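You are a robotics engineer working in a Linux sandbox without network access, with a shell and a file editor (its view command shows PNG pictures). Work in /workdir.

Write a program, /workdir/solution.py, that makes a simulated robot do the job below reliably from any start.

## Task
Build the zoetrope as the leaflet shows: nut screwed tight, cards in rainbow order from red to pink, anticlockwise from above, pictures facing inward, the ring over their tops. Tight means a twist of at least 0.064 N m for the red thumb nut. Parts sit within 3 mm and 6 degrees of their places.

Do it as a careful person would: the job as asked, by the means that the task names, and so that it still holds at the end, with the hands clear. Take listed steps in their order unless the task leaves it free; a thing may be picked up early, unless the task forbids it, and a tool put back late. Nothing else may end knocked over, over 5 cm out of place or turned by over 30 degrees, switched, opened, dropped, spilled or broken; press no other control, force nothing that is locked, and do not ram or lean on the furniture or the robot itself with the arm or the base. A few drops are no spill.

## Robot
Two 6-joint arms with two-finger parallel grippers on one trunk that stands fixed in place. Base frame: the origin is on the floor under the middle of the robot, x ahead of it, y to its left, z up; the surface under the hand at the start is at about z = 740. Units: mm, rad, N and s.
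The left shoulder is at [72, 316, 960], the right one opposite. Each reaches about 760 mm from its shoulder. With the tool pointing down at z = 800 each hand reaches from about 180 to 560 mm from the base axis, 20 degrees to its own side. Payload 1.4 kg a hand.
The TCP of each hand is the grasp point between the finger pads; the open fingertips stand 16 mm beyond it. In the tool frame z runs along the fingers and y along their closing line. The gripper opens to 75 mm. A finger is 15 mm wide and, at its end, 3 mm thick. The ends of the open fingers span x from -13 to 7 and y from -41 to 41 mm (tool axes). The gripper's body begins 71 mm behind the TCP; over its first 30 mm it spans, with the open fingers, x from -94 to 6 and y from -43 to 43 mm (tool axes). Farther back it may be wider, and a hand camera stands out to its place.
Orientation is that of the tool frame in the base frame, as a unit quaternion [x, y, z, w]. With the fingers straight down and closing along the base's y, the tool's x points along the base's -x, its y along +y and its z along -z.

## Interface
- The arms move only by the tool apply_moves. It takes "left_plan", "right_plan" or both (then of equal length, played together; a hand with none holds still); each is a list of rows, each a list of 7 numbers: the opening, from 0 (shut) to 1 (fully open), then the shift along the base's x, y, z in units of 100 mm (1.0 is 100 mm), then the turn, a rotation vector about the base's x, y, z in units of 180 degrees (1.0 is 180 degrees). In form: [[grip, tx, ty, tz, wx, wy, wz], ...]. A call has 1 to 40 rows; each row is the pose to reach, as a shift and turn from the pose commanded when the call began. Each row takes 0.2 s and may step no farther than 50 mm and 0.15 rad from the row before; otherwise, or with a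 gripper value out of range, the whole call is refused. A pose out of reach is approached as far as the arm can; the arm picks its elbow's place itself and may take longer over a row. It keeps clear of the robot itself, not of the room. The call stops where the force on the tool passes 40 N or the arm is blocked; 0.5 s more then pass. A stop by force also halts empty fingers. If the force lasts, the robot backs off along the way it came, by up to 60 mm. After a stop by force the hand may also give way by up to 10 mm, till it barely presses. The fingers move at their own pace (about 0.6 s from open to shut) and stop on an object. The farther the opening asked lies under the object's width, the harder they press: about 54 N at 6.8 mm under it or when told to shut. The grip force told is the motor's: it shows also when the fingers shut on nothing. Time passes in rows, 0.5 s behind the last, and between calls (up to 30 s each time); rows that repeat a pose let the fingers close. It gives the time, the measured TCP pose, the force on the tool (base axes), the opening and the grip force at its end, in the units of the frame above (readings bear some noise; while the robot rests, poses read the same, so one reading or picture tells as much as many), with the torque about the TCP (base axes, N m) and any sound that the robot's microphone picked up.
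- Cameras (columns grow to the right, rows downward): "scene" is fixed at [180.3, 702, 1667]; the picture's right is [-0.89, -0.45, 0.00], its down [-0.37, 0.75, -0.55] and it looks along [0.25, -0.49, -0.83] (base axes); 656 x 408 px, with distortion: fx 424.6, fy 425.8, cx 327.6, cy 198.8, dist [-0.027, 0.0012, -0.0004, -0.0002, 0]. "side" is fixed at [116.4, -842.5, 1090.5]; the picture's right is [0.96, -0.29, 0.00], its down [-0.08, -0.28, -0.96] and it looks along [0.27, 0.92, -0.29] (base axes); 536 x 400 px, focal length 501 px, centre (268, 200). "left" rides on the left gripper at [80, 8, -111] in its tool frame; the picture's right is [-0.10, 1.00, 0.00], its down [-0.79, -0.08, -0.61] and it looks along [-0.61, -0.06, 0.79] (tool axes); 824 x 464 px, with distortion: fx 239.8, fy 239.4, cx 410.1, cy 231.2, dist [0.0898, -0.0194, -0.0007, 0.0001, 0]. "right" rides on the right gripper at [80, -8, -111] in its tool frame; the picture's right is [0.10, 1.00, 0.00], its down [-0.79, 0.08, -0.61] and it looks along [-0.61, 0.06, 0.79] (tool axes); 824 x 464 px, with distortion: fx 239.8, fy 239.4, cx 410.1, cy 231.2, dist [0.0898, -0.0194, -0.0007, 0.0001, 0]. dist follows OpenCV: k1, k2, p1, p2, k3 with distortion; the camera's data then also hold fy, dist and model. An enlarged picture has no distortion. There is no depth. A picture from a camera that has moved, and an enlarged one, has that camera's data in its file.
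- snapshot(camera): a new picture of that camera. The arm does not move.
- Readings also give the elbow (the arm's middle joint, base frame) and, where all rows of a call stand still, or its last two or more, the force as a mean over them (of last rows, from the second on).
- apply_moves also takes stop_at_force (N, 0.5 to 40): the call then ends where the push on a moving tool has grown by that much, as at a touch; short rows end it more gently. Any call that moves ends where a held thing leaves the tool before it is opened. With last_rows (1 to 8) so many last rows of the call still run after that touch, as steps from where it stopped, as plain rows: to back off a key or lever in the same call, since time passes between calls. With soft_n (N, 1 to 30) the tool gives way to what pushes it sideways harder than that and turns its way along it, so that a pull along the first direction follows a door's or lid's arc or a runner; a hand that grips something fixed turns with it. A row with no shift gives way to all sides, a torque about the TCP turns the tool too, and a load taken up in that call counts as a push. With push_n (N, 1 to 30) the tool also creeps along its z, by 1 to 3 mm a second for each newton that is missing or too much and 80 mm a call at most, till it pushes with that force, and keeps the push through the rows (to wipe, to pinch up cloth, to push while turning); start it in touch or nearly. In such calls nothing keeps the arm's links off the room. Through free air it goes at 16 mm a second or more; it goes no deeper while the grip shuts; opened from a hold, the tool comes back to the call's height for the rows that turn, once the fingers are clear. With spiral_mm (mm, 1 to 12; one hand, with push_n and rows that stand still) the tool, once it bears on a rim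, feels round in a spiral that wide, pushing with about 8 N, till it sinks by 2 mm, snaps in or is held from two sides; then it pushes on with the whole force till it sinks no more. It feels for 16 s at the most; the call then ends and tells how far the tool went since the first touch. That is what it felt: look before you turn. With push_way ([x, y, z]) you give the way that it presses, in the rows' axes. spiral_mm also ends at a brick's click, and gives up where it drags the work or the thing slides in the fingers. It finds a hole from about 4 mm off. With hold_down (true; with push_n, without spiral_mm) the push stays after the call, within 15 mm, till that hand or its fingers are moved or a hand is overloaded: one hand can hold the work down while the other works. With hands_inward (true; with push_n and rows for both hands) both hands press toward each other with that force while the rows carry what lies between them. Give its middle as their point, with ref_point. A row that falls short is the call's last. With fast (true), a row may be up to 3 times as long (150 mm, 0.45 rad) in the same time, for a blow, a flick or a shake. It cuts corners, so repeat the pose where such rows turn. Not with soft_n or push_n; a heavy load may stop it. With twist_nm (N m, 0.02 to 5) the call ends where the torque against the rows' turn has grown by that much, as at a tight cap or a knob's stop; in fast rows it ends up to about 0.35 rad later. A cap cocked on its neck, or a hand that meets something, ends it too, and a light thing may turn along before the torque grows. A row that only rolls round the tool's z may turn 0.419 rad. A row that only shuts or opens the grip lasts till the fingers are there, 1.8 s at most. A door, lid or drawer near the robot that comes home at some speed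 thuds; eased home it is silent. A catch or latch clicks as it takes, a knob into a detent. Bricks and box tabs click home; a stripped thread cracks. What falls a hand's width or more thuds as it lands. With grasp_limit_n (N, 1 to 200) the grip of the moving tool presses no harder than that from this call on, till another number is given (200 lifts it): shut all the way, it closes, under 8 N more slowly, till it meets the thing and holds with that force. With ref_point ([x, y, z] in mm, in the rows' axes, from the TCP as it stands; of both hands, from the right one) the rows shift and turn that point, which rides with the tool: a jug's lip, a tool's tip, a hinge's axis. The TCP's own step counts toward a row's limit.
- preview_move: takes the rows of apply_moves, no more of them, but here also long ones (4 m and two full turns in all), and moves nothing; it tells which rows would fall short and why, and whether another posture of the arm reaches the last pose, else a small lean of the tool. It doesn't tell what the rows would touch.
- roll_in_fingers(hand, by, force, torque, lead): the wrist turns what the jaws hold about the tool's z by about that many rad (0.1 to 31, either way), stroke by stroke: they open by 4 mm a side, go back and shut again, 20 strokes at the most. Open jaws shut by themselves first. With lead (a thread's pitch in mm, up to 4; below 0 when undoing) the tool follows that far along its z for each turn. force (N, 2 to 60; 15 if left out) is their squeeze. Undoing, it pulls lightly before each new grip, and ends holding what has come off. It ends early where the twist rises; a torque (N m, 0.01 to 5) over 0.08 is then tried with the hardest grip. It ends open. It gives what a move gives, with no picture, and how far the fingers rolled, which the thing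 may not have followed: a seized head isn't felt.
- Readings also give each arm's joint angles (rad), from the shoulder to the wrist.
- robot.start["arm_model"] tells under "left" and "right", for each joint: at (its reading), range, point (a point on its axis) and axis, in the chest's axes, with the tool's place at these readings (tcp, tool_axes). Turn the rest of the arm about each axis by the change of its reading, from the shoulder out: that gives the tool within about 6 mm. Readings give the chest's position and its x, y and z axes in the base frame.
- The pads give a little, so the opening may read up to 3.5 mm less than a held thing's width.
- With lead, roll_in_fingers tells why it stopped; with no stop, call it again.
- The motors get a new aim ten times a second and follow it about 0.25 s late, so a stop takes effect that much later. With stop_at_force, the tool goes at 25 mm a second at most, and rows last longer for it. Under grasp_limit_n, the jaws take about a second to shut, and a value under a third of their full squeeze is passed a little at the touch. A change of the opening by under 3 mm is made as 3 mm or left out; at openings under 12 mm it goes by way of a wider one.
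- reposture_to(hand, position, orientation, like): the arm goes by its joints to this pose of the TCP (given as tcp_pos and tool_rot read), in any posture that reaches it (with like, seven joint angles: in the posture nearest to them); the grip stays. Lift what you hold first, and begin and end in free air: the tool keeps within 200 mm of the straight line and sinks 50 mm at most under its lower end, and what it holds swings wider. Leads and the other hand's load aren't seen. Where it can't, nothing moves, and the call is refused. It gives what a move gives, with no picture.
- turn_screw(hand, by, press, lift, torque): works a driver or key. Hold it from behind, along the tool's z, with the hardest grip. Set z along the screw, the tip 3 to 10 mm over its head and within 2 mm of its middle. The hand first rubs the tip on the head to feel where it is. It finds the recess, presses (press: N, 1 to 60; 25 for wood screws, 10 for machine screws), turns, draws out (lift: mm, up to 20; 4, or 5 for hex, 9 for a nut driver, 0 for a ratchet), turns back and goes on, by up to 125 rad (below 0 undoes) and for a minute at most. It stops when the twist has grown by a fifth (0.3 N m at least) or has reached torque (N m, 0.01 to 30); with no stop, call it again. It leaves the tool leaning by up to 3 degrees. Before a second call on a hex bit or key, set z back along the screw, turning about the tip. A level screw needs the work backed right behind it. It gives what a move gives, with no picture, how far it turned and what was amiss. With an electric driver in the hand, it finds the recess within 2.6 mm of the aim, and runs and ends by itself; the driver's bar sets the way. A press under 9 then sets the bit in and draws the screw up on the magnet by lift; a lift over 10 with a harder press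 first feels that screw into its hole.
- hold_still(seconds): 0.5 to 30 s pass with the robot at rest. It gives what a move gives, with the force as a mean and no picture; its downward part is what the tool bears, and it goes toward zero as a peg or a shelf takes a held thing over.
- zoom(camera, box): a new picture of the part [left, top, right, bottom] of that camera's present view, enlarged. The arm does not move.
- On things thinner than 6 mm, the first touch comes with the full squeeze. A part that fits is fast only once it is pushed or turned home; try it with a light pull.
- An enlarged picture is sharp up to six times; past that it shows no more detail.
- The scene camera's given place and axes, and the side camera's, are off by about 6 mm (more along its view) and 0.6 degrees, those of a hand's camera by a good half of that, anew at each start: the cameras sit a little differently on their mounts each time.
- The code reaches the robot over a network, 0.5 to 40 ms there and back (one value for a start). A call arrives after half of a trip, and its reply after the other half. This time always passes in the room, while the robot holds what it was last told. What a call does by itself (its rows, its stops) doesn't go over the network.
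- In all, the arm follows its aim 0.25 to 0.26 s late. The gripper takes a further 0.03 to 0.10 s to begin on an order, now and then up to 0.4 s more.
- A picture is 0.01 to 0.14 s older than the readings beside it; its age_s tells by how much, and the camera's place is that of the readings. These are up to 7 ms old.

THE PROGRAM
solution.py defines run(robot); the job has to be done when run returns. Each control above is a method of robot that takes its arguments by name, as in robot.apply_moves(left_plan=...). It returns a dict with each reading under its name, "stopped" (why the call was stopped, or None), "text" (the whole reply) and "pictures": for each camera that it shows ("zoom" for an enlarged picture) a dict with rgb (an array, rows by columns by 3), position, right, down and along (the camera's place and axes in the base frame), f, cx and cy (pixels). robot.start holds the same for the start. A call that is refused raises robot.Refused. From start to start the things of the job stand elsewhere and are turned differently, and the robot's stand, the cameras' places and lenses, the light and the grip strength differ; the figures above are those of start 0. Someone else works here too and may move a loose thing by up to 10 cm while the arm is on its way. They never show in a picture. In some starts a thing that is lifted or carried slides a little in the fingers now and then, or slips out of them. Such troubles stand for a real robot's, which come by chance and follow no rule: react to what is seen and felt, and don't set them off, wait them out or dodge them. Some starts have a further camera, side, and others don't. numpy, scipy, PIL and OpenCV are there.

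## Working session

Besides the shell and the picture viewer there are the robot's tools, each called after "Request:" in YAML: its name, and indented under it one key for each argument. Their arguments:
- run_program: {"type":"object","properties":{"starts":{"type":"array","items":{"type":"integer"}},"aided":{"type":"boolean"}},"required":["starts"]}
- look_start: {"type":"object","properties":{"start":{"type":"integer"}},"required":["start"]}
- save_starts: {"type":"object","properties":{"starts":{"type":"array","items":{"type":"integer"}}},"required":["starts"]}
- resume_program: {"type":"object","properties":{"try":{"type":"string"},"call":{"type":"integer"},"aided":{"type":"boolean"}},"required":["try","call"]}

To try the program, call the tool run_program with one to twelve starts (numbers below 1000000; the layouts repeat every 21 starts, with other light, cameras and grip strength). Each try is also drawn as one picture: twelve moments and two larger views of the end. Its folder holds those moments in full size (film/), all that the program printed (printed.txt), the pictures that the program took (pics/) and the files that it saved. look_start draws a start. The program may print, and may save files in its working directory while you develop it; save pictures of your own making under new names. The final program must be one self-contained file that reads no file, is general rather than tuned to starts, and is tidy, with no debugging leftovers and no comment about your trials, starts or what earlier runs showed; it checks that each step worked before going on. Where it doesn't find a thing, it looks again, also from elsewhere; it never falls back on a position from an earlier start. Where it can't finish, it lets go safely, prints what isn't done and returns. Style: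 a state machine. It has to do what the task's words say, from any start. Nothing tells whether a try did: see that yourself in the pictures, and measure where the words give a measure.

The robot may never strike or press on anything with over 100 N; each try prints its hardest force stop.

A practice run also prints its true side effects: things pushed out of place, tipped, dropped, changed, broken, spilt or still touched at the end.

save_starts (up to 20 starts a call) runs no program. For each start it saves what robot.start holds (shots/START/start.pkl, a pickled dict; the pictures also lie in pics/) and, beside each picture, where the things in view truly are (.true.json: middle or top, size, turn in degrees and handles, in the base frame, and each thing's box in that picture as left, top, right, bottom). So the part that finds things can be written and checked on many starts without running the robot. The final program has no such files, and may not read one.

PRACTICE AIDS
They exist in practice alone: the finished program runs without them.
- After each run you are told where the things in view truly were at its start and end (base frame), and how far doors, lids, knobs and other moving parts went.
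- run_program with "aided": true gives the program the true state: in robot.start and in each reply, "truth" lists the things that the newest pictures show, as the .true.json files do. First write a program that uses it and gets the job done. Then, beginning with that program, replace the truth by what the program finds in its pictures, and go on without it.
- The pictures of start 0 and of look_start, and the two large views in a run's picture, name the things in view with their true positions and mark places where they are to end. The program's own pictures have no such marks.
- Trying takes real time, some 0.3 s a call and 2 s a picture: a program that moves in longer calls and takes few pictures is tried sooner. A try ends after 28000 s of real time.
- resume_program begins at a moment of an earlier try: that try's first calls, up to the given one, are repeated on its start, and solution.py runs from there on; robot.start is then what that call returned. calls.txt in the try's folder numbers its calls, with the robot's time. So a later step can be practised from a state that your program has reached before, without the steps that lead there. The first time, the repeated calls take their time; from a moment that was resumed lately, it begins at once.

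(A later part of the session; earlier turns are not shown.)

```bash
cd /workdir && cat src/30_chart.py src/40_calibration.py
```

```text
# ---------------------------------------------------------------- finding things by colour

CELL = 3.0
GRID = np.stack(np.broadcast_arrays(np.arange(240, 830, CELL)[:, None], np.arange(-560, 800, CELL), TABLE + 8), -1)
# From logarithms of red, green and blue to a tone: red over green, green over blue, brightness.
TO_TONE = np.array([[1, -1, 0], [0, 1, -1], [1 / 3, 1 / 3, 1 / 3]]).T
# Tones of the materials against the table's: lower and upper bounds.
MATERIALS = {
    "table": ((-0.05, -0.09, -0.8), (0.06, 0.09, 0.5)),
    "wood": ((0.14, 0.10, -0.8), (0.42, 0.48, 0.6)),
    "brass": ((0.04, 0.42, -1.6), (0.42, 2.5, 0.6)),
    "red": ((0.55, -0.6, -1.6), (2.5, 0.2, 0.5)),
    "white": ((-0.2, -0.36, -0.6), (-0.05, -0.13, 0.9)),
    "black": ((-0.25, -0.55, -3.0), (0.02, -0.12, -0.65)),
}


def table_tone(tones, start):
    """The commonest tone near a first guess."""
    centre = np.array(start[:2])
    for width in (0.15, 0.1, 0.06, 0.04, 0.03):
        weights = np.exp(-0.5 * ((tones[:, :2] - centre) ** 2).sum(1) / width ** 2) + 1e-12
        centre = weights @ tones[:, :2] / weights.sum()
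    return np.r_[centre, np.percentile(tones[weights >= 0.5 * weights.max(), 2], 60)]


def is_made_of(material, tones):
    low, high = MATERIALS[material]
    return ((tones > low) & (tones < high)).all(-1)


def annulus(inner, outer):
    span = np.arange(-math.ceil(outer / CELL), math.ceil(outer / CELL) + 1) * CELL
    radii = np.hypot(span[:, None], span)
    return ((radii >= inner) & (radii <= outer)).astype(np.float32)


def peaks(score, least, spacing):
    """Places and heights of the highest separate peaks."""
    score, found = score.copy(), []
    while score.max() > least and len(found) < 6:
        place = GRID[np.unravel_index(score.argmax(), score.shape)]
        distances = np.linalg.norm(GRID - place, axis=-1)
        top = (distances < spacing / 2) & (score > 0.92 * score.max())
        found.append((GRID[top].mean(0), float(score.max())))
        score[distances < spacing] = 0
    return found


class Chart:
    """A picture laid flat on the table, sorted by material."""

    def __init__(self, picture, height=0.0):
        colours, self.shown = picture.colours(GRID + height * UP)
        self.tones = colours @ TO_TONE
        middle = self.shown & (GRID[..., 0] > 320) & (GRID[..., 0] < 640)
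        rays = picture.pose[:3, 3] - GRID
        self.steepness = (rays[..., 2] / np.linalg.norm(rays, axis=-1)) ** 4
        if middle.sum() > 300:
            picture.arm.table_tone = table_tone(self.tones[middle][::3], picture.arm.table_tone)
        self.tones -= picture.arm.table_tone

    def share(self, material, kernel):
        """The material's share under a kernel, and how much of the kernel is in view."""
        kernel = kernel / kernel.sum()
        matter = (is_made_of(material, self.tones) & self.shown).astype(np.float32)
        total, seen = (cv2.filter2D(m, -1, kernel, borderType=cv2.BORDER_CONSTANT)
                       for m in (matter, self.shown.astype(np.float32)))
        return total / np.maximum(seen, 0.05), seen

    def find(self, kind, least, bare=True):
        """Where a round thing lies, on the bare table or among others."""
        material, inner, outer = kind.material, kind.inner, kind.outer
        inside, seen = self.share(material, annulus(inner, outer))
        around, around_seen = self.share("table", annulus(outer + 12, outer + 24))
        beyond = self.share(material, annulus(outer + 2, outer + 14))[0]
        score = (inside - beyond) * (np.clip(around / 0.6, 0, 1) ** 2 if bare else 1)
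        score *= np.clip(seen / 0.7, 0, 1) * np.clip(around_seen / 0.5, 0, 1)
        return peaks(score, least, max(24.0, 1.5 * outer))


def table_room(pictures, things):
    """For each cell, how far it is from the table's edge and from whatever else is on it but the things."""
    charts = [Chart(picture, -8.0) for picture in pictures]
    weights = [chart.shown * chart.steepness for chart in charts]
    bare = sum(w * is_made_of("table", chart.tones) for w, chart in zip(weights, charts)) > 0.4 * sum(weights) + 1e-3
    bare = cv2.morphologyEx(bare.astype(np.uint8), cv2.MORPH_OPEN, np.ones((5, 5), np.uint8))
    _, labels, sizes, _ = cv2.connectedComponentsWithStats(bare)
    main = np.argwhere((sizes[:, cv2.CC_STAT_AREA] > 1500)[labels] & (bare > 0))
    top = cv2.fillConvexPoly(np.zeros_like(bare), cv2.convexHull(main[:, ::-1].astype(np.int32)), 1)
    for thing in things:
        local = np.abs(carry(inverse(thing.pose), GRID)[..., :2])
        if thing.name == "rack":
            bare |= (local < np.array(RACK_SIZE[:2]) / 2 + 45).all(-1)
        else:
            bare |= np.linalg.norm(local, axis=-1) < thing.kind.outer + 25
    usable = cv2.morphologyEx(bare, cv2.MORPH_CLOSE, np.ones((9, 9), np.uint8)) & top
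    return cv2.distanceTransform(np.pad(usable, 1), cv2.DIST_L2, 5)[1:-1, 1:-1] * CELL


# ---------------------------------------------------------------- telling the cards apart

# The cards in rainbow order, with their tones against white.
RAINBOW = {"red": (1.1, 0.13), "orange": (0.64, 1.07), "yellow": (0.21, 1.3), "green": (-0.59, 0.68),
           "teal": (-0.87, 0.0), "blue": (-0.3, -0.55), "purple": (0.5, -0.75), "pink": (0.5, -0.2)}
WHITE = np.array([-0.1, -0.22])
FACE = box_corners(np.arange(-15, 16, 3), (0,), np.arange(21, 80, 2))


def read_face(card, pictures, things):
    """A card's tone, and a number that is above zero if its picture faces its y."""
    readings, weights = [np.zeros(3)], [1e-9]
    for picture in pictures:
        colours, shown = picture.screened_by(things, card).colours(carry(card.pose, FACE))
        if shown.mean() > 0.9:
            eye = carry(inverse(card.pose), picture.pose[:3, 3]) - FACE.mean(0)
            tones = (colours[shown] @ TO_TONE - picture.arm.table_tone)[:, :2] - WHITE
            strength = np.linalg.norm(tones, axis=1)
            pictured = np.median(strength) < 0.55 * np.percentile(strength, 96)
            side = np.sign(eye[1]) * (1 if pictured else -1)
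            readings.append(np.r_[tones[strength >= np.percentile(strength, 93)].mean(0), side])
            weights.append((1e5 * abs(eye[1]) / np.linalg.norm(eye) ** 3) ** 3)
    reading = np.average(readings, 0, weights)
    return reading[:2], reading[2]


def name_cards(cards, pictures, things):
    """Gives each card its colour and turns its frame to its picture."""
    tones, sides = zip(*(read_face(card, pictures, things) for card in cards))
    misses = np.linalg.norm(np.array(tones)[:, None] - np.array(list(RAINBOW.values())), axis=-1)
    for index, choice in zip(*linear_sum_assignment(misses ** 2)):
        card, colour = cards[index], list(RAINBOW)[choice]
        if misses[index, choice] > 0.6 * np.linalg.norm(RAINBOW[colour]) or abs(sides[index]) < 0.3:
            raise Trouble(f"the {colour} card is not clearly seen")
        card.colour, card.label = colour, colour + " card"
        card.pose = card.pose @ upright(0, 0, 0, 0 if sides[index] > 0 else math.pi)


def card_change(colour):
    """How the colour changes from a card to the pale things behind it."""
    change = np.linalg.solve(TO_TONE.T, np.r_[np.array([0.1, 0.15]) - RAINBOW[colour], 0])
    return 1.2 * change / np.linalg.norm(change)


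# ---------------------------------------------------------------- a card seen edge on

def first_step(picture, pixels, change, least):
    """The first sharp change of colour along a line of pixels half a pixel apart, or None."""
    across = (pixels[-1] - pixels[0])[::-1] * (1, -1) / math.dist(pixels[-1], pixels[0])
    profile = np.log(picture.sample(pixels[:, None] + np.outer((-2, 0, 2), across)).mean(1) + 25)
    sharp = (profile[10:-6] - profile[6:-10]) / 2 - (profile[16:] - profile[:-16]) / 8
    strength = np.linalg.norm(sharp, axis=1) if change is None else sharp @ change
    strong = np.flatnonzero(strength > max(least, (0.99 if change is LIGHTER else 0.5) * strength.max()))
    if not len(strong):
        return None
    peak = strong[0] + np.argmax(strength[strong[0]:strong[0] + 12])
    weights = np.clip(strength - 0.6 * strength[peak], 0, None) * (np.abs(np.arange(len(strength)) - peak) < 4)
    return weights @ pixels[8:-8] / weights.sum()


def card_corners(picture, pose, change):
    """Where the narrow side of a card begins, where it bends into the top, and where the top ends."""
    in_camera = inverse(picture.pose) @ pose
    side, half, top = math.copysign(1, inverse(in_camera)[0, 3]), CARD_SIZE[0] / 2, CARD_SIZE[2]
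    runs = [([(half, 28), (half, 0), (half, -34)], change, 0.015),
            ([(half, top - 22), (half, top), (half - 14, top)], LIGHTER, 0.005),
            ([(16 - half, top), (-half, top), (-18 - half, top)], None, 0.04)]
    found = [(np.zeros((0, 3)), np.zeros((0, 2)), np.zeros((0, 2)))]
    for run, sign, least in runs:
        points = np.array([(side * x, 0, z) for x, z in run])
        start, corner, end = picture.pixels(carry(in_camera, points))
        pixels = np.vstack([np.linspace(a, b, max(12, int(2 * math.dist(a, b))), endpoint=False)
                            for a, b in ((start, corner), (corner, end))])
        target = first_step(picture, pixels, sign, least)
        if target is not None and picture.shows(carry(in_camera, points[1:2]), None)[0]:
            found.append((points[1:2], target[None], (end - start)[None] / math.dist(start, end)))
    return Sighting(picture, *(np.vstack(part) for part in zip(*found)))


def fit_card(picture, card, guess, across, within, pivot):
    """Pose of a card by its long edges and its corners, and the share of the edges that was met.

    `across` is the spread of its shift across its plane and of its lean and turn, `within`
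    that of its shift along its width and height and of its turn in its plane.
    """
    change, spread = card_change(card.colour), (1e-3, across[0], 1e-3, across[1], 1e-5, across[2])
    pose = Fit(picture, guess, card_outlines(change), spread, 5, 0.005, pivot=pivot).pose
    prior = firmness((within[0], 1e-3, within[1], 1e-5, within[2], 1e-5), pivot)
    step = card_corners(picture, pose, change).pulled(inverse(picture.pose) @ pose, np.zeros(6), prior, (60, 30, 12, 5, 2, 1))
    fit = Fit(picture, pose @ nudge(step), card_outlines(change), spread, 2, 0.005, pivot=pivot)
    return fit.pose, fit.share
# ---------------------------------------------------------------- calibration

# How far a single view may stray from the calibrated arm.
VIEW_SPREAD = np.r_[[0.7] * 3, [0.15 * DEG] * 3]
ROUND_PARTS = {"stand": 1, "turntable": 1, "ring": 1, "nut": 1, "collar": 2}


class Adjustment:
    """Fits both arms' faults and the things' places on the table to many pictures at once."""

    def __init__(self, arms, pictures):
        self.arms, self.pictures = arms, pictures
        self.strays = np.zeros((len(pictures), 6))
        self.slopes = [self.fault_slopes(picture) for picture in pictures]

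    @staticmethod
    def camera(picture, faults=None):
        return picture.arm.tool(picture.joints, faults) @ picture.arm.camera_in_tool(faults)

    def fault_slopes(self, picture):
        back, size = inverse(self.camera(picture)), FAULT_SPREAD * 0.01
        moved = [back @ self.camera(picture, picture.arm.faults + change) for change in np.diag(size)]
        return np.array([difference(np.eye(4), pose) for pose in moved]).T / size

    def relocate(self):
        for picture, stray in zip(self.pictures, self.strays):
            picture.locate()
            picture.pose = picture.pose @ nudge(stray)

    def improve(self, things, sightings, tolerance):
        """One step of robust least squares on sightings given as (picture, thing, sighting)."""
        count = len(FAULT_SPREAD)
        spread = np.r_[np.tile(FAULT_SPREAD, 2), np.tile(VIEW_SPREAD, len(self.pictures)),
                       np.ravel([(100, 100, 0.1 if thing.name == "rack" else 1e-4) for thing in things])]
        state = np.r_[self.arms[0].faults, self.arms[1].faults, self.strays.ravel(), np.zeros(3 * len(things))]
        matrix, vector = np.diag(1 / spread ** 2), state / spread ** 2
        first_thing = 2 * count + self.strays.size
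        for view, index, sighting in sightings:
            picture = self.pictures[view]
            in_camera = inverse(picture.pose) @ things[index].pose
            a, b = sighting.normal_equations(in_camera, tolerance)
            by_camera = -into_frame(in_camera)
            slopes = np.c_[by_camera @ self.slopes[view], by_camera, np.eye(6)[:, [0, 1, 5]]]
            terms = np.r_[self.arms.index(picture.arm) * count + np.arange(count),
                          2 * count + 6 * view + np.arange(6), first_thing + 3 * index + np.arange(3)]
            matrix[np.ix_(terms, terms)] += slopes.T @ a @ slopes
            vector[terms] += slopes.T @ b
        state = state - np.linalg.solve(matrix, vector)
        self.arms[0].faults, self.arms[1].faults = state[:count], state[count:2 * count]
        self.strays = state[2 * count:first_thing].reshape(-1, 6)
        for thing, (x, y, yaw) in zip(things, state[first_thing:].reshape(-1, 3)):
            thing.pose = thing.pose @ upright(x, y, 0, yaw)
        self.relocate()

    def fit_edges(self, things, reaches):
        """Tells, for each thing, how many of its edge points were met."""
        for reach in reaches:
            sightings = []
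            for (view, picture), (index, thing) in itertools.product(enumerate(self.pictures), enumerate(things)):
                sighting = Sighting.of_edges(picture, inverse(picture.pose) @ thing.pose, thing.kind.outlines, reach)
                if len(sighting.points) >= max(6, 0.4 * sighting.expected):
                    sightings.append((view, index, sighting))
            for tolerance in (reach / 1.5, reach / 3):
                self.improve(things, sightings, tolerance)
        hits = np.zeros(len(things))
        for view, index, sighting in sightings:
            hits[index] += sighting.hits(inverse(self.pictures[view].pose) @ things[index].pose, 1.0)
        return hits


def clusters(spots, radius):
    """Middles and weights of the groups among (place, score) pairs, the best first."""
    spots, groups = list(spots), []
    while spots:
        places, weights = np.array([p for p, _ in spots]), np.array([s for _, s in spots]) ** 3
        near = np.linalg.norm(places[:, None] - places, axis=-1) < radius
        members = near[np.argmax(near @ weights)]
        groups.append((np.average(places[members], 0, weights[members]), weights[members].sum()))
        spots = [spot for spot, taken in zip(spots, members) if not taken]
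    return groups


def find_racks(charts, stand):
    """The long wooden bars."""
    weights = [chart.shown * chart.steepness for chart in charts]
    votes = [is_made_of("wood", chart.tones) * 1.0 - is_made_of("table", chart.tones) for chart in charts]
    evidence = (sum(w * v for w, v in zip(weights, votes)) / (sum(weights) + 0.05)).astype(np.float32)
    evidence[np.linalg.norm(GRID - stand.place, axis=-1) < 75] = -1
    span = np.arange(-54, 55) * CELL
    angles, scores = np.arange(0, 180, 3) * DEG, []
    for angle in angles:
        along = np.abs(span[:, None] * math.cos(angle) + span * math.sin(angle))
        across = np.abs(span * math.cos(angle) - span[:, None] * math.sin(angle))
        inside, rim = (along < 135) & (across < 25), (along < 155) & (across < 40)
        kernel = (inside * 2.0 - rim) / inside.sum()
        scores.append(cv2.filter2D(evidence, -1, kernel.astype(np.float32), borderType=cv2.BORDER_CONSTANT))
    best, turned = np.max(scores, 0), np.argmax(scores, 0)
    racks = []
    while len(racks) < 2 and best.max() > 0.5:
        index = np.unravel_index(best.argmax(), best.shape)
        racks.append(Thing("rack", upright(*GRID[index][:2], TABLE, angles[turned[index]])))
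        local = np.abs(carry(inverse(racks[-1].pose), GRID))
        best[(local[..., 0] < 220) & (local[..., 1] < 50)] = 0
    return racks


def calibrate(arms, pictures):
    """Calibrates both arms on the things that the pictures show, and returns those things."""
    adjustment = Adjustment(arms, pictures)
    charts = [Chart(picture) for picture in pictures]
    things, sightings = [], []
    for name in ("stand", "turntable", "ring", "nut"):
        spots = [(view, *spot) for view, chart in enumerate(charts) for spot in chart.find(KINDS[name], 0.4)[:1]]
        for middle, _ in clusters([spot[1:] for spot in spots], 90)[:1]:
            sightings += [(view, len(things), Sighting.of_middle(pictures[view], pictures[view].pixel_of(place)))
                          for view, place, _ in spots if apart(place, middle) < 130]
            things.append(Thing(name, upright(*middle[:2])))
    for tolerance in (40, 25, 15, 10, 7, 5, 4):
        adjustment.improve(things, sightings, tolerance)
    adjustment.fit_edges(things, (14, 9, 6))
    charts, things = [Chart(picture) for picture in pictures], []
    for name, count in ROUND_PARTS.items():
        spots = [spot for chart in charts for spot in chart.find(KINDS[name], 0.55)]
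        things += [Thing(name, upright(*middle[:2])) for middle, _ in clusters(spots, 20)[:count]]
    if things and things[0].name == "stand":
        things += find_racks(charts, things[0])
    hits = adjustment.fit_edges(things, (8, 5, 3, 2))
    return [thing for thing, count in zip(things, hits) if count >= 12]


def calibrate_fingers(arm, picture):
    """Finds where the camera sits against the fingers."""
    fit = Fit(picture, np.eye(4), finger_outlines(picture.opening), [3.0] * 3 + [1e-4] * 3, 6, None,
              arm.camera_in_tool())
    if fit.share > 0.4:
        arm.camera_shift = arm.camera_shift - fit.pose[:3, 3]
    return fit.share > 0.4
```

```bash
cd /workdir && cat src/50_bench.py
```

```text
# ---------------------------------------------------------------- moving and looking among the things

# Views of the survey: bearing from the arm's base toward its own side, radius, height, tilt, roll.
SURVEY = {
    "left": [(28, 360, 1000, 5, 0), (12, 450, 930, 0, -90), (0, 450, 950, 10, 0), (0, 330, 1000, 0, 0),
             (-30, 400, 925, 0, 85), (-28, 450, 950, 10, 20), (-38, 330, 990, 0, 0), (-48, 430, 930, 0, -40),
             (-22, 440, 925, 0, -80)],
    "right": [(5, 330, 1000, 0, 0), (-5, 440, 925, 0, 85), (-12, 450, 950, 10, 0), (-32, 330, 990, 0, 0),
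              (-42, 470, 950, 15, -10), (-48, 430, 930, 0, -40), (-22, 440, 925, 0, -80)],
}
WELL_SEEN = 0.5


def outlines_of(thing):
    return card_outlines(card_change(thing.colour)) if thing.colour else thing.kind.outlines


class Bench:
    """The things on the table, ways for the hands among them, and looks at them."""

    def __init__(self, arms):
        self.arms, self.things = arms, []

    def named(self, name):
        return [thing for thing in self.things if thing.name == name]

    def nearest_arms(self, point):
        return sorted(self.arms, key=lambda arm: arm.distance(point))

    def obstacles(self, skip=()):
        skip = [*skip, *(arm.load for arm in self.arms)]
        return np.vstack([np.zeros((1, 3))] + [thing.surface for thing in self.things if thing not in skip])

    # -- ways

    @staticmethod
    def gap(solids, pose, obstacles):
        """Least distance of solids that ride on a pose from the obstacles."""
        near = carry(inverse(pose), obstacles[np.linalg.norm(obstacles - pose[:3, 3], axis=1) < 280])
        return min(solid.distance(near).min(initial=100.0) for solid in solids)

    @staticmethod
    def headroom(solids, pose):
        return min(carry(pose, solid.corners)[:, 2].min() for solid in solids) - TABLE

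    def travel(self, arm, goal, grip=None):
        """Takes the hand and its load to a pose by the lowest way that is clear."""
        end = arm.solve(goal)
        if end is None:
            raise Trouble(f"the {arm.name} arm cannot reach its next pose")
        self.park(self.arms[1 - self.arms.index(arm)])
        solids, obstacles = list(hand_solids(round(max(arm.opening, grip or 0)))), self.obstacles()
        if arm.load:
            solids += [Hull(carry(arm.hold, solid.corners)) for solid in arm.load.kind.solids]

        def room(pose):
            return min(self.gap(solids, pose, obstacles), self.headroom(solids, pose) - 12)

        ends = [(pose[:3, 3], room(pose) - 2) for pose in (arm.aimed, goal)]

        def slack(stations):
            poses = [arm.tool(joints) for joints in arm.through(stations, 14)]
            return min((room(pose) - min(18, *(gap + 0.15 * apart(pose[:3, 3], at) for at, gap in ends))
                        for pose in poses), default=0)

        ways = []
        for lift in (0, 25, 50, 80, 110, 140, 180, 220, 260):
            stations = [arm.above(joints, min(arm.aimed[2, 3], goal[2, 3]) + lift) for joints in (arm.aim, end)] + [end]
            ways.append((slack(stations), stations))
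            if ways[-1][0] >= 0:
                break
        least, stations = max(ways, key=lambda way: way[0])
        if least < -8:
            raise Trouble(f"the {arm.name} hand has no clear way")
        arm.parked, arm.way_out = False, None
        arm.play(arm.through(stations) or [arm.aim], grip)

    def park(self, arm):
        if not arm.parked:
            goal = arm.drawn_in(arm.polar(arm.side * 45 * DEG, 300, 990))
            arm.play(arm.through([arm.above(arm.aim, 990), goal]) or [arm.aim])
            arm.parked, arm.way_out = True, None

    def view(self, arm, bearing, radius, z, tilt=0.0, roll=0.0):
        """A picture from high up."""
        self.travel(arm, arm.tool(arm.drawn_in(arm.polar(bearing, radius, z, tilt, roll))), FULL_OPENING)
        return arm.snapshot()

    # -- the survey

    def survey(self, aside):
        """Calibrates the arms and finds all things, with the views turned by an angle."""
        pictures = []
        for arm in self.arms:
            for bearing, radius, z, tilt, roll in SURVEY[arm.name]:
                pictures.append(self.view(arm, arm.side * bearing * DEG + aside, radius, z, tilt * DEG,
                                          arm.side * roll * DEG))
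                if len(pictures) % 3 == 1 and not arm.camera_shift.any():
                    calibrate_fingers(arm, arm.close_up(carry(arm.pose, box_corners((-20, 8), (-62, 62), (-45, 28)))))
        for picture in pictures:
            picture.locate()
        self.things = calibrate(self.arms, pictures)
        missing = [name for name, count in {**ROUND_PARTS, "rack": 2}.items() if len(self.named(name)) < count]
        if missing:
            raise Trouble("not found: " + ", ".join(missing))
        for rack in self.named("rack"):
            arm = self.nearest_arms(rack.place)[0]
            pictures.append(self.view(arm, arm.bearing(rack.place) + aside, arm.distance(rack.place) - 70, 930, 12 * DEG))
            for along in RACK_SLOTS:
                self.things.append(Thing("card", np.eye(4)))
                self.things[-1].join(rack, frame((along, 0, RACK_FLOOR)))
        name_cards(self.named("card"), pictures, self.things)

    # -- looks

    def close_up(self, arm, thing, border=14.0):
        """An enlarged picture of a thing, without what the others hide."""
        if arm.load:
            arm.load.pose = arm.pose @ arm.hold
        middle = thing.surface.mean(0)
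        spokes = thing.surface - middle
        spokes *= 1 + border / np.linalg.norm(spokes, axis=1, keepdims=True)
        return arm.close_up(middle + spokes).screened_by(self.things, thing)

    def look(self, arm, thing, reach=8.0):
        """Corrects the pose of a thing, and of all that it stands with. Tells whether it was there."""
        picture = self.close_up(arm, thing, reach + 6)
        spread = (reach, reach, 2.0, 0.005, 0.005, 0.03 if thing.name == "rack" else 1e-4)
        fit = Fit(picture, level(thing.pose), thing.kind.outlines, spread, reach)
        if thing.name == "turntable" and len(thing.group) > 1 and fit.share > 0.3:
            fit = self.fit_slots(picture, thing, fit)
        if fit.share > WELL_SEEN:
            thing.move_to(fit.pose)
        return fit.share > WELL_SEEN

    def fit_slots(self, picture, turntable, rim):
        """Refines the fit of the mounted turntable on its empty slots."""
        cards = [thing for thing in turntable.group if thing.name == "card"]
        empty = [index for index in range(8) if all(apart(carry(turntable.pose @ slot_pose(index), UP), card.place) > 20
                                                    for card in cards)]
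        if not empty:
            return rim
        middles = np.vstack([carry(slot_pose(index), np.outer(np.linspace(-22, 22, 12), (1, 0, 0))) for index in empty])

        def brightness(yaw):
            colours, shown = picture.colours(carry(rim.pose @ upright(0, 0, 0, yaw), middles))
            return colours[shown].mean() if shown.sum() > 2 else np.inf

        yaw = min(np.arange(-4, 4.1, 0.5) * DEG if cards else np.arange(-22, 23) * DEG, key=brightness)
        slots = Fit(picture, rim.pose @ upright(0, 0, 0, yaw), slot_outlines(empty), (1.5, 1.5, 1.5, 0.008, 0.008, 0.03), 2)
        return slots if slots.share > WELL_SEEN else rim

    def look_at_card(self, arm, card, spread):
        """Corrects the pose of a standing card alone. Tells whether it was there."""
        fit = Fit(self.close_up(arm, card), card.pose, outlines_of(card), spread, 5, pivot=7 * UP)
        if fit.share > WELL_SEEN:
            card.pose = fit.pose
        return fit.share > WELL_SEEN

    def look_at_load(self, arm):
        """Measures how the load sits in the fingers."""
        thing = arm.load
        if thing.colour:
            spread, reach, pivot = (3, 0.4, 1e-3, 0.01, 0.015, 0.003), 4, 75 * UP
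        else:
            spread, reach, pivot = (3, 3, 3, 0.02, 0.02, 1e-4), 4, thing.kind.floor * UP
        picture = self.close_up(arm, thing, 10.0)
        fit = Fit(picture, picture.tool @ arm.hold, outlines_of(thing), spread, reach, 0.005, pivot=pivot)
        if fit.share < WELL_SEEN:
            raise Trouble(f"the {thing.label} does not sit well in the fingers")
        arm.hold = inverse(picture.tool) @ fit.pose

    def find_again(self, thing):
        """Looks for a thing that is not where it was, from ever other places."""
        for bearing, short, z in ((0, 90, 960), (14, 140, 980), (-14, 140, 980), (0, 0, 960), (35, 90, 980),
                                  (-35, 90, 980)):
            for arm in [arm for arm in self.nearest_arms(thing.place) if not arm.load][:1]:
                radius = np.clip(arm.distance(thing.place) - short, 230, 500)
                if self.find_in(self.view(arm, arm.bearing(thing.place) + bearing * DEG, radius, z, 12 * DEG), thing):
                    return
        raise Trouble(f"the {thing.label} is not to be seen")

    def find_in(self, picture, thing):
        """Seeks a thing in a wide picture. Tells whether it was found."""
        height = thing.place[2] if thing is not thing.group[0] else TABLE
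        chart = Chart(picture, height - TABLE)
        if thing.name == "rack":
            guesses = [upright(*rack.place, heading(thing.pose[:3, 0]) + wrap(
                heading(rack.pose[:3, 0]) - heading(thing.pose[:3, 0]), math.pi))
                for rack in find_racks([chart], self.named("stand")[0])]
        else:
            guesses = [upright(*place[:2], height, heading(thing.pose[:3, 0]))
                       for place, _ in chart.find(thing.kind, 0.2) + chart.find(thing.kind, 0.3, False)]
        twins = [other for other in self.named(thing.name) if other is not thing]
        before = thing.pose
        for guess in sorted(guesses, key=lambda pose: apart(pose[:3, 3], thing.place)):
            if all(apart(guess[:3, 3], twin.place) > 20 for twin in twins):
                thing.move_to(guess)
                if self.look(picture.arm, thing, 12.0):
                    return True
        thing.move_to(before)
        return False
```

```bash
cd /workdir && cat src/55_hands.py
```

```text
# ---------------------------------------------------------------- taking, setting down and dragging

ALL_TILTS = (0, 10, 20, 30, 38, 44)
SWIVELS = (0, 20, -20, 40, -40, 60, -60, 80, -80, 100, -100)
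# Where the fingertips press to drag a thing: how far from its middle toward the arm, and how high.
DRAG_SPOTS = {"rack": (12, 18), "turntable": (50, 18), "ring": (69, 16), "stand": (54, 15.5), "collar": (-1, 12),
              "nut": (-1, 14)}
DRAG_PRESS, DRAG_PULL = 6.0, 3.0


def pinch(point, facing, tilt):
    """The tool pose whose pads close on an upright line, with the fingertips down at a point of it."""
    rotation = tool_axes(facing, tilt)
    middle = rotation @ (PAD_X, 0, TIP - 6)
    lowest = (box_corners((-7.1, 5.5), (0,), (TIP,)) @ rotation.T)[:, 2].min()
    return frame(point - np.array([middle[0], middle[1], lowest]), rotation)


def grasps(arm, thing, pose, tilts):
    """Tool poses that take a thing standing at a pose, the plainest first."""
    point, bearing = carry(pose, thing.kind.floor * UP), arm.bearing(pose[:3, 3])
    if thing.name == "card":
        return [pinch(point, heading(pose[:3, 0]) + back, tilt * DEG) for tilt in tilts for back in (0, math.pi)]
    options = sorted(itertools.product(tilts, SWIVELS), key=lambda option: option[0] + abs(option[1]) / 5)
    if thing.name == "ring":
        return [pinch(carry(upright(*point, bearing + swivel * DEG), (-5.5, side * 69, 0)), bearing + swivel * DEG, tilt * DEG)
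                for tilt, swivel in options for side in (-1, 1)]
    return [pinch(point, bearing + swivel * DEG, tilt * DEG) for tilt, swivel in options]


def backed(tool, thing):
    """A grasp drawn back along the fingers until they are well over the thing."""
    return tool @ frame(-max(28.0, thing.kind.height - thing.kind.floor + 16) / -tool[2, 2] * UP)


def span(thing):
    """The opening with which the fingers go round a thing."""
    return thing.kind.width + 18


class Hands(Bench):
    """What the hands do with the things."""

    # -- choosing

    def workable(self, arm, poses, opening, obstacles):
        """Whether the hand reaches these poses and is clear of everything. An empty hand plans with more to spare."""
        reach, roll, headroom, gap = (2, 1 * DEG, -3, 1) if arm.load else (9, 6 * DEG, 2, 5)
        solids, joints = hand_solids(round(opening)), None
        for pose in poses:
            outward = (pose[:3, 3] - arm.base) * (1, 1, 0) / arm.distance(pose[:3, 3])
            joints = arm.solve(shifted(pose, reach * outward), joints)
            if joints is None or abs(joints[5]) > arm.limits[5, 1] - roll:
                return False
        return all(self.headroom(solids, pose) > headroom and self.gap(solids, pose, obstacles) > gap for pose in poses)

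    def holds(self, arm, thing, pose, tilts, obstacles):
        """The workable ways to hold a thing that stands at a pose, as its pose in the tool."""
        if arm.distance(pose[:3, 3]) < 680 + thing.kind.inner:
            for tool in grasps(arm, thing, pose, tilts):
                if self.workable(arm, (tool, raised(tool, 25), backed(tool, thing)), span(thing), obstacles):
                    yield inverse(tool) @ pose

    def setting(self, arm, thing, hold, place, lift, obstacles):
        """A pose at a place in which the arm can set down a round thing from a height, or None."""
        facing = heading(-inverse(hold)[:3, 0])
        for swivel in SWIVELS:
            pose = upright(*place, arm.bearing(place) + swivel * DEG - facing)
            tool = pose @ inverse(hold)
            if self.workable(arm, (raised(tool, lift), tool), span(thing), obstacles):
                return pose
        return None

    def transfer(self, thing, start, place, lift, tilts, around_start, around_place, arms=None):
        """An arm and a hold that take a round thing from a pose to a place, or None."""
        for arm in arms or self.nearest_arms(start[:3, 3]):
            failed = []
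            for hold in self.holds(arm, thing, start, tilts, around_start):
                alike = np.r_[hold[:3, 2], hold[1, 3] / 100]
                if all(np.linalg.norm(alike - other) > 0.05 for other in failed):
                    if self.setting(arm, thing, hold, place, lift, around_place) is not None:
                        return arm, hold
                    failed.append(alike)
        return None

    def free(self, thing, pose, obstacles, margin):
        """Whether a thing at a pose keeps a margin from the obstacles."""
        if thing.name == "rack":
            return self.gap([block(*RACK_SIZE[:2], 95)], pose, obstacles) > margin
        return np.linalg.norm(obstacles[:, :2] - pose[:2, 3], axis=1).min() > thing.kind.outer + margin

    # -- doing

    def close_on(self, arm, thing, hold, squeeze=200):
        """Goes to a thing, looks at it and shuts the fingers on it."""
        self.travel(arm, backed(thing.pose @ inverse(hold), thing), span(thing) + 8)
        if thing.colour:
            there = self.look_at_card(arm, thing, (4, 4, 1.2, 0.04, 0.008, 0.025))
        else:
            there = self.look(arm, thing)
        if not there:
            self.find_again(next(t for t in thing.group if t.name in ("rack", "turntable")) if thing.colour else thing)
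            raise Trouble(f"the {thing.label} was not where it had been")
        tool = level(thing.pose) @ inverse(hold)
        tool[:3, 3] = (thing.pose @ inverse(hold))[:3, 3]
        arm.way_out, arm.grip = backed(tool, thing), span(thing)
        arm.steer(arm.way_out)
        arm.steer(tool)
        if arm.held_up > 6:
            raise Trouble(f"the fingers came down on something at the {thing.label}")
        arm.settle(tool)
        arm.set_grip(0, grasp_limit_n=squeeze)
        self.check_width(arm, thing)

    @staticmethod
    def check_width(arm, thing):
        if not max(1.2, thing.kind.width - 5) < arm.opening < thing.kind.width + 3:
            raise Trouble(f"the {thing.label} is not between the fingers")

    def pick(self, arm, thing, hold):
        self.close_on(arm, thing, hold)
        thing.leave()
        arm.load, arm.hold = thing, inverse(arm.pose) @ thing.pose
        if thing.colour:
            top = carry(arm.hold, 75 * UP) * (1, 0, 1)
            arm.hold = frame(top, hold[:3, :3]) @ frame(-75 * UP)
        else:
            arm.hold[1, 3] = hold[1, 3]
        arm.way_out = raised(arm.aimed, 25)
        arm.move(arm.way_out, 6.0)
        self.check_width(arm, thing)
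        self.look_at_load(arm)

    @staticmethod
    def release(arm):
        """Opens the fingers and draws them back."""
        thing, arm.load = arm.load, None
        thing.pose = level(arm.pose @ arm.hold)
        arm.way_out = backed(arm.pose, thing)
        arm.set_grip(span(thing) - 4)
        arm.move(arm.way_out)

    def put(self, arm, place):
        """Sets the load down on the table."""
        thing = arm.load
        pose = self.setting(arm, thing, arm.hold, place, 20, self.obstacles())
        if pose is None:
            raise Trouble(f"the {thing.label} cannot be set down")
        self.travel(arm, raised(pose, 20) @ inverse(arm.hold))
        self.look_at_load(arm)
        arm.way_out = arm.aimed
        arm.steer(raised(pose, -2) @ inverse(arm.hold), 5.0)
        self.release(arm)
        thing.pose = thing.resting
        if not self.look(arm, thing):
            self.find_again(thing)

    def drag_way(self, thing, pose, shift, obstacles):
        """An arm and the tool's pose, in the thing's frame, for dragging it from a pose, or None."""
        arm = self.nearest_arms(pose[:3, 3])[0]
        facing = arm.bearing(pose[:3, 3])
        if thing.name == "rack":
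            facing += wrap(heading(pose[:3, 1]) - facing, math.pi)
        inset, height = DRAG_SPOTS[thing.name]
        spot = carry(upright(*pose[:3, 3], facing), (-inset, 0, height))
        shares = np.linspace(0, 1, 2 + int(np.linalg.norm(shift) / 20))
        if all(self.free(thing, shifted(pose, share * shift), obstacles, 8) for share in shares[1:]):
            for tilt, roll in itertools.product((22, 30, 38, 46, 54, 60), (90, -90)):
                rotation = tool_axes(facing, tilt * DEG, roll * DEG)
                tool = frame(spot - rotation @ (PAD_X, 0, TIP) + 2.8 * math.sin(tilt * DEG) * UP, rotation)
                poses = [shifted(tool, share * shift) for share in shares]
                if self.workable(arm, poses + [raised(poses[0], 22), raised(poses[-1], 22)], 8, obstacles):
                    return arm, inverse(pose) @ tool
        return None

    def drag(self, thing, shift):
        """Slides a thing over the table under the shut fingertips."""
        way = self.drag_way(thing, thing.resting, shift, self.obstacles(thing.group))
        if way is None:
            raise Trouble(f"the {thing.label} cannot be dragged")
        arm, touch = way
        self.travel(arm, raised(thing.pose @ touch, 22), 0)
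        if not self.look(arm, thing):
            self.find_again(thing)
            raise Trouble(f"the {thing.label} was not where it had been")
        tool, arm.way_out = thing.pose @ touch, arm.aimed
        arm.steer(raised(tool, 3))
        arm.settle(raised(tool, 1.5), 1.5)
        count = math.ceil(np.linalg.norm(shift) / 5)
        path = arm.following(shifted(tool, share * shift) for share in np.linspace(0, 1, count + 1))
        force, ramp = DRAG_PULL * shift / np.linalg.norm(shift) - DRAG_PRESS * UP, np.linspace(0.25, 1, 4)
        arm.way_out = raised(shifted(tool, shift), 22)
        arm.play([arm.pressing(path[0], share * force) for share in ramp] + [arm.pressing(j, force) for j in path]
                 + [arm.pressing(path[-1], share * force) for share in ramp[::-1]] + path[-1:])
        arm.move(arm.way_out)
        thing.move_to(shifted(thing.pose, shift))
        if not self.look(arm, thing):
            self.find_again(thing)
```

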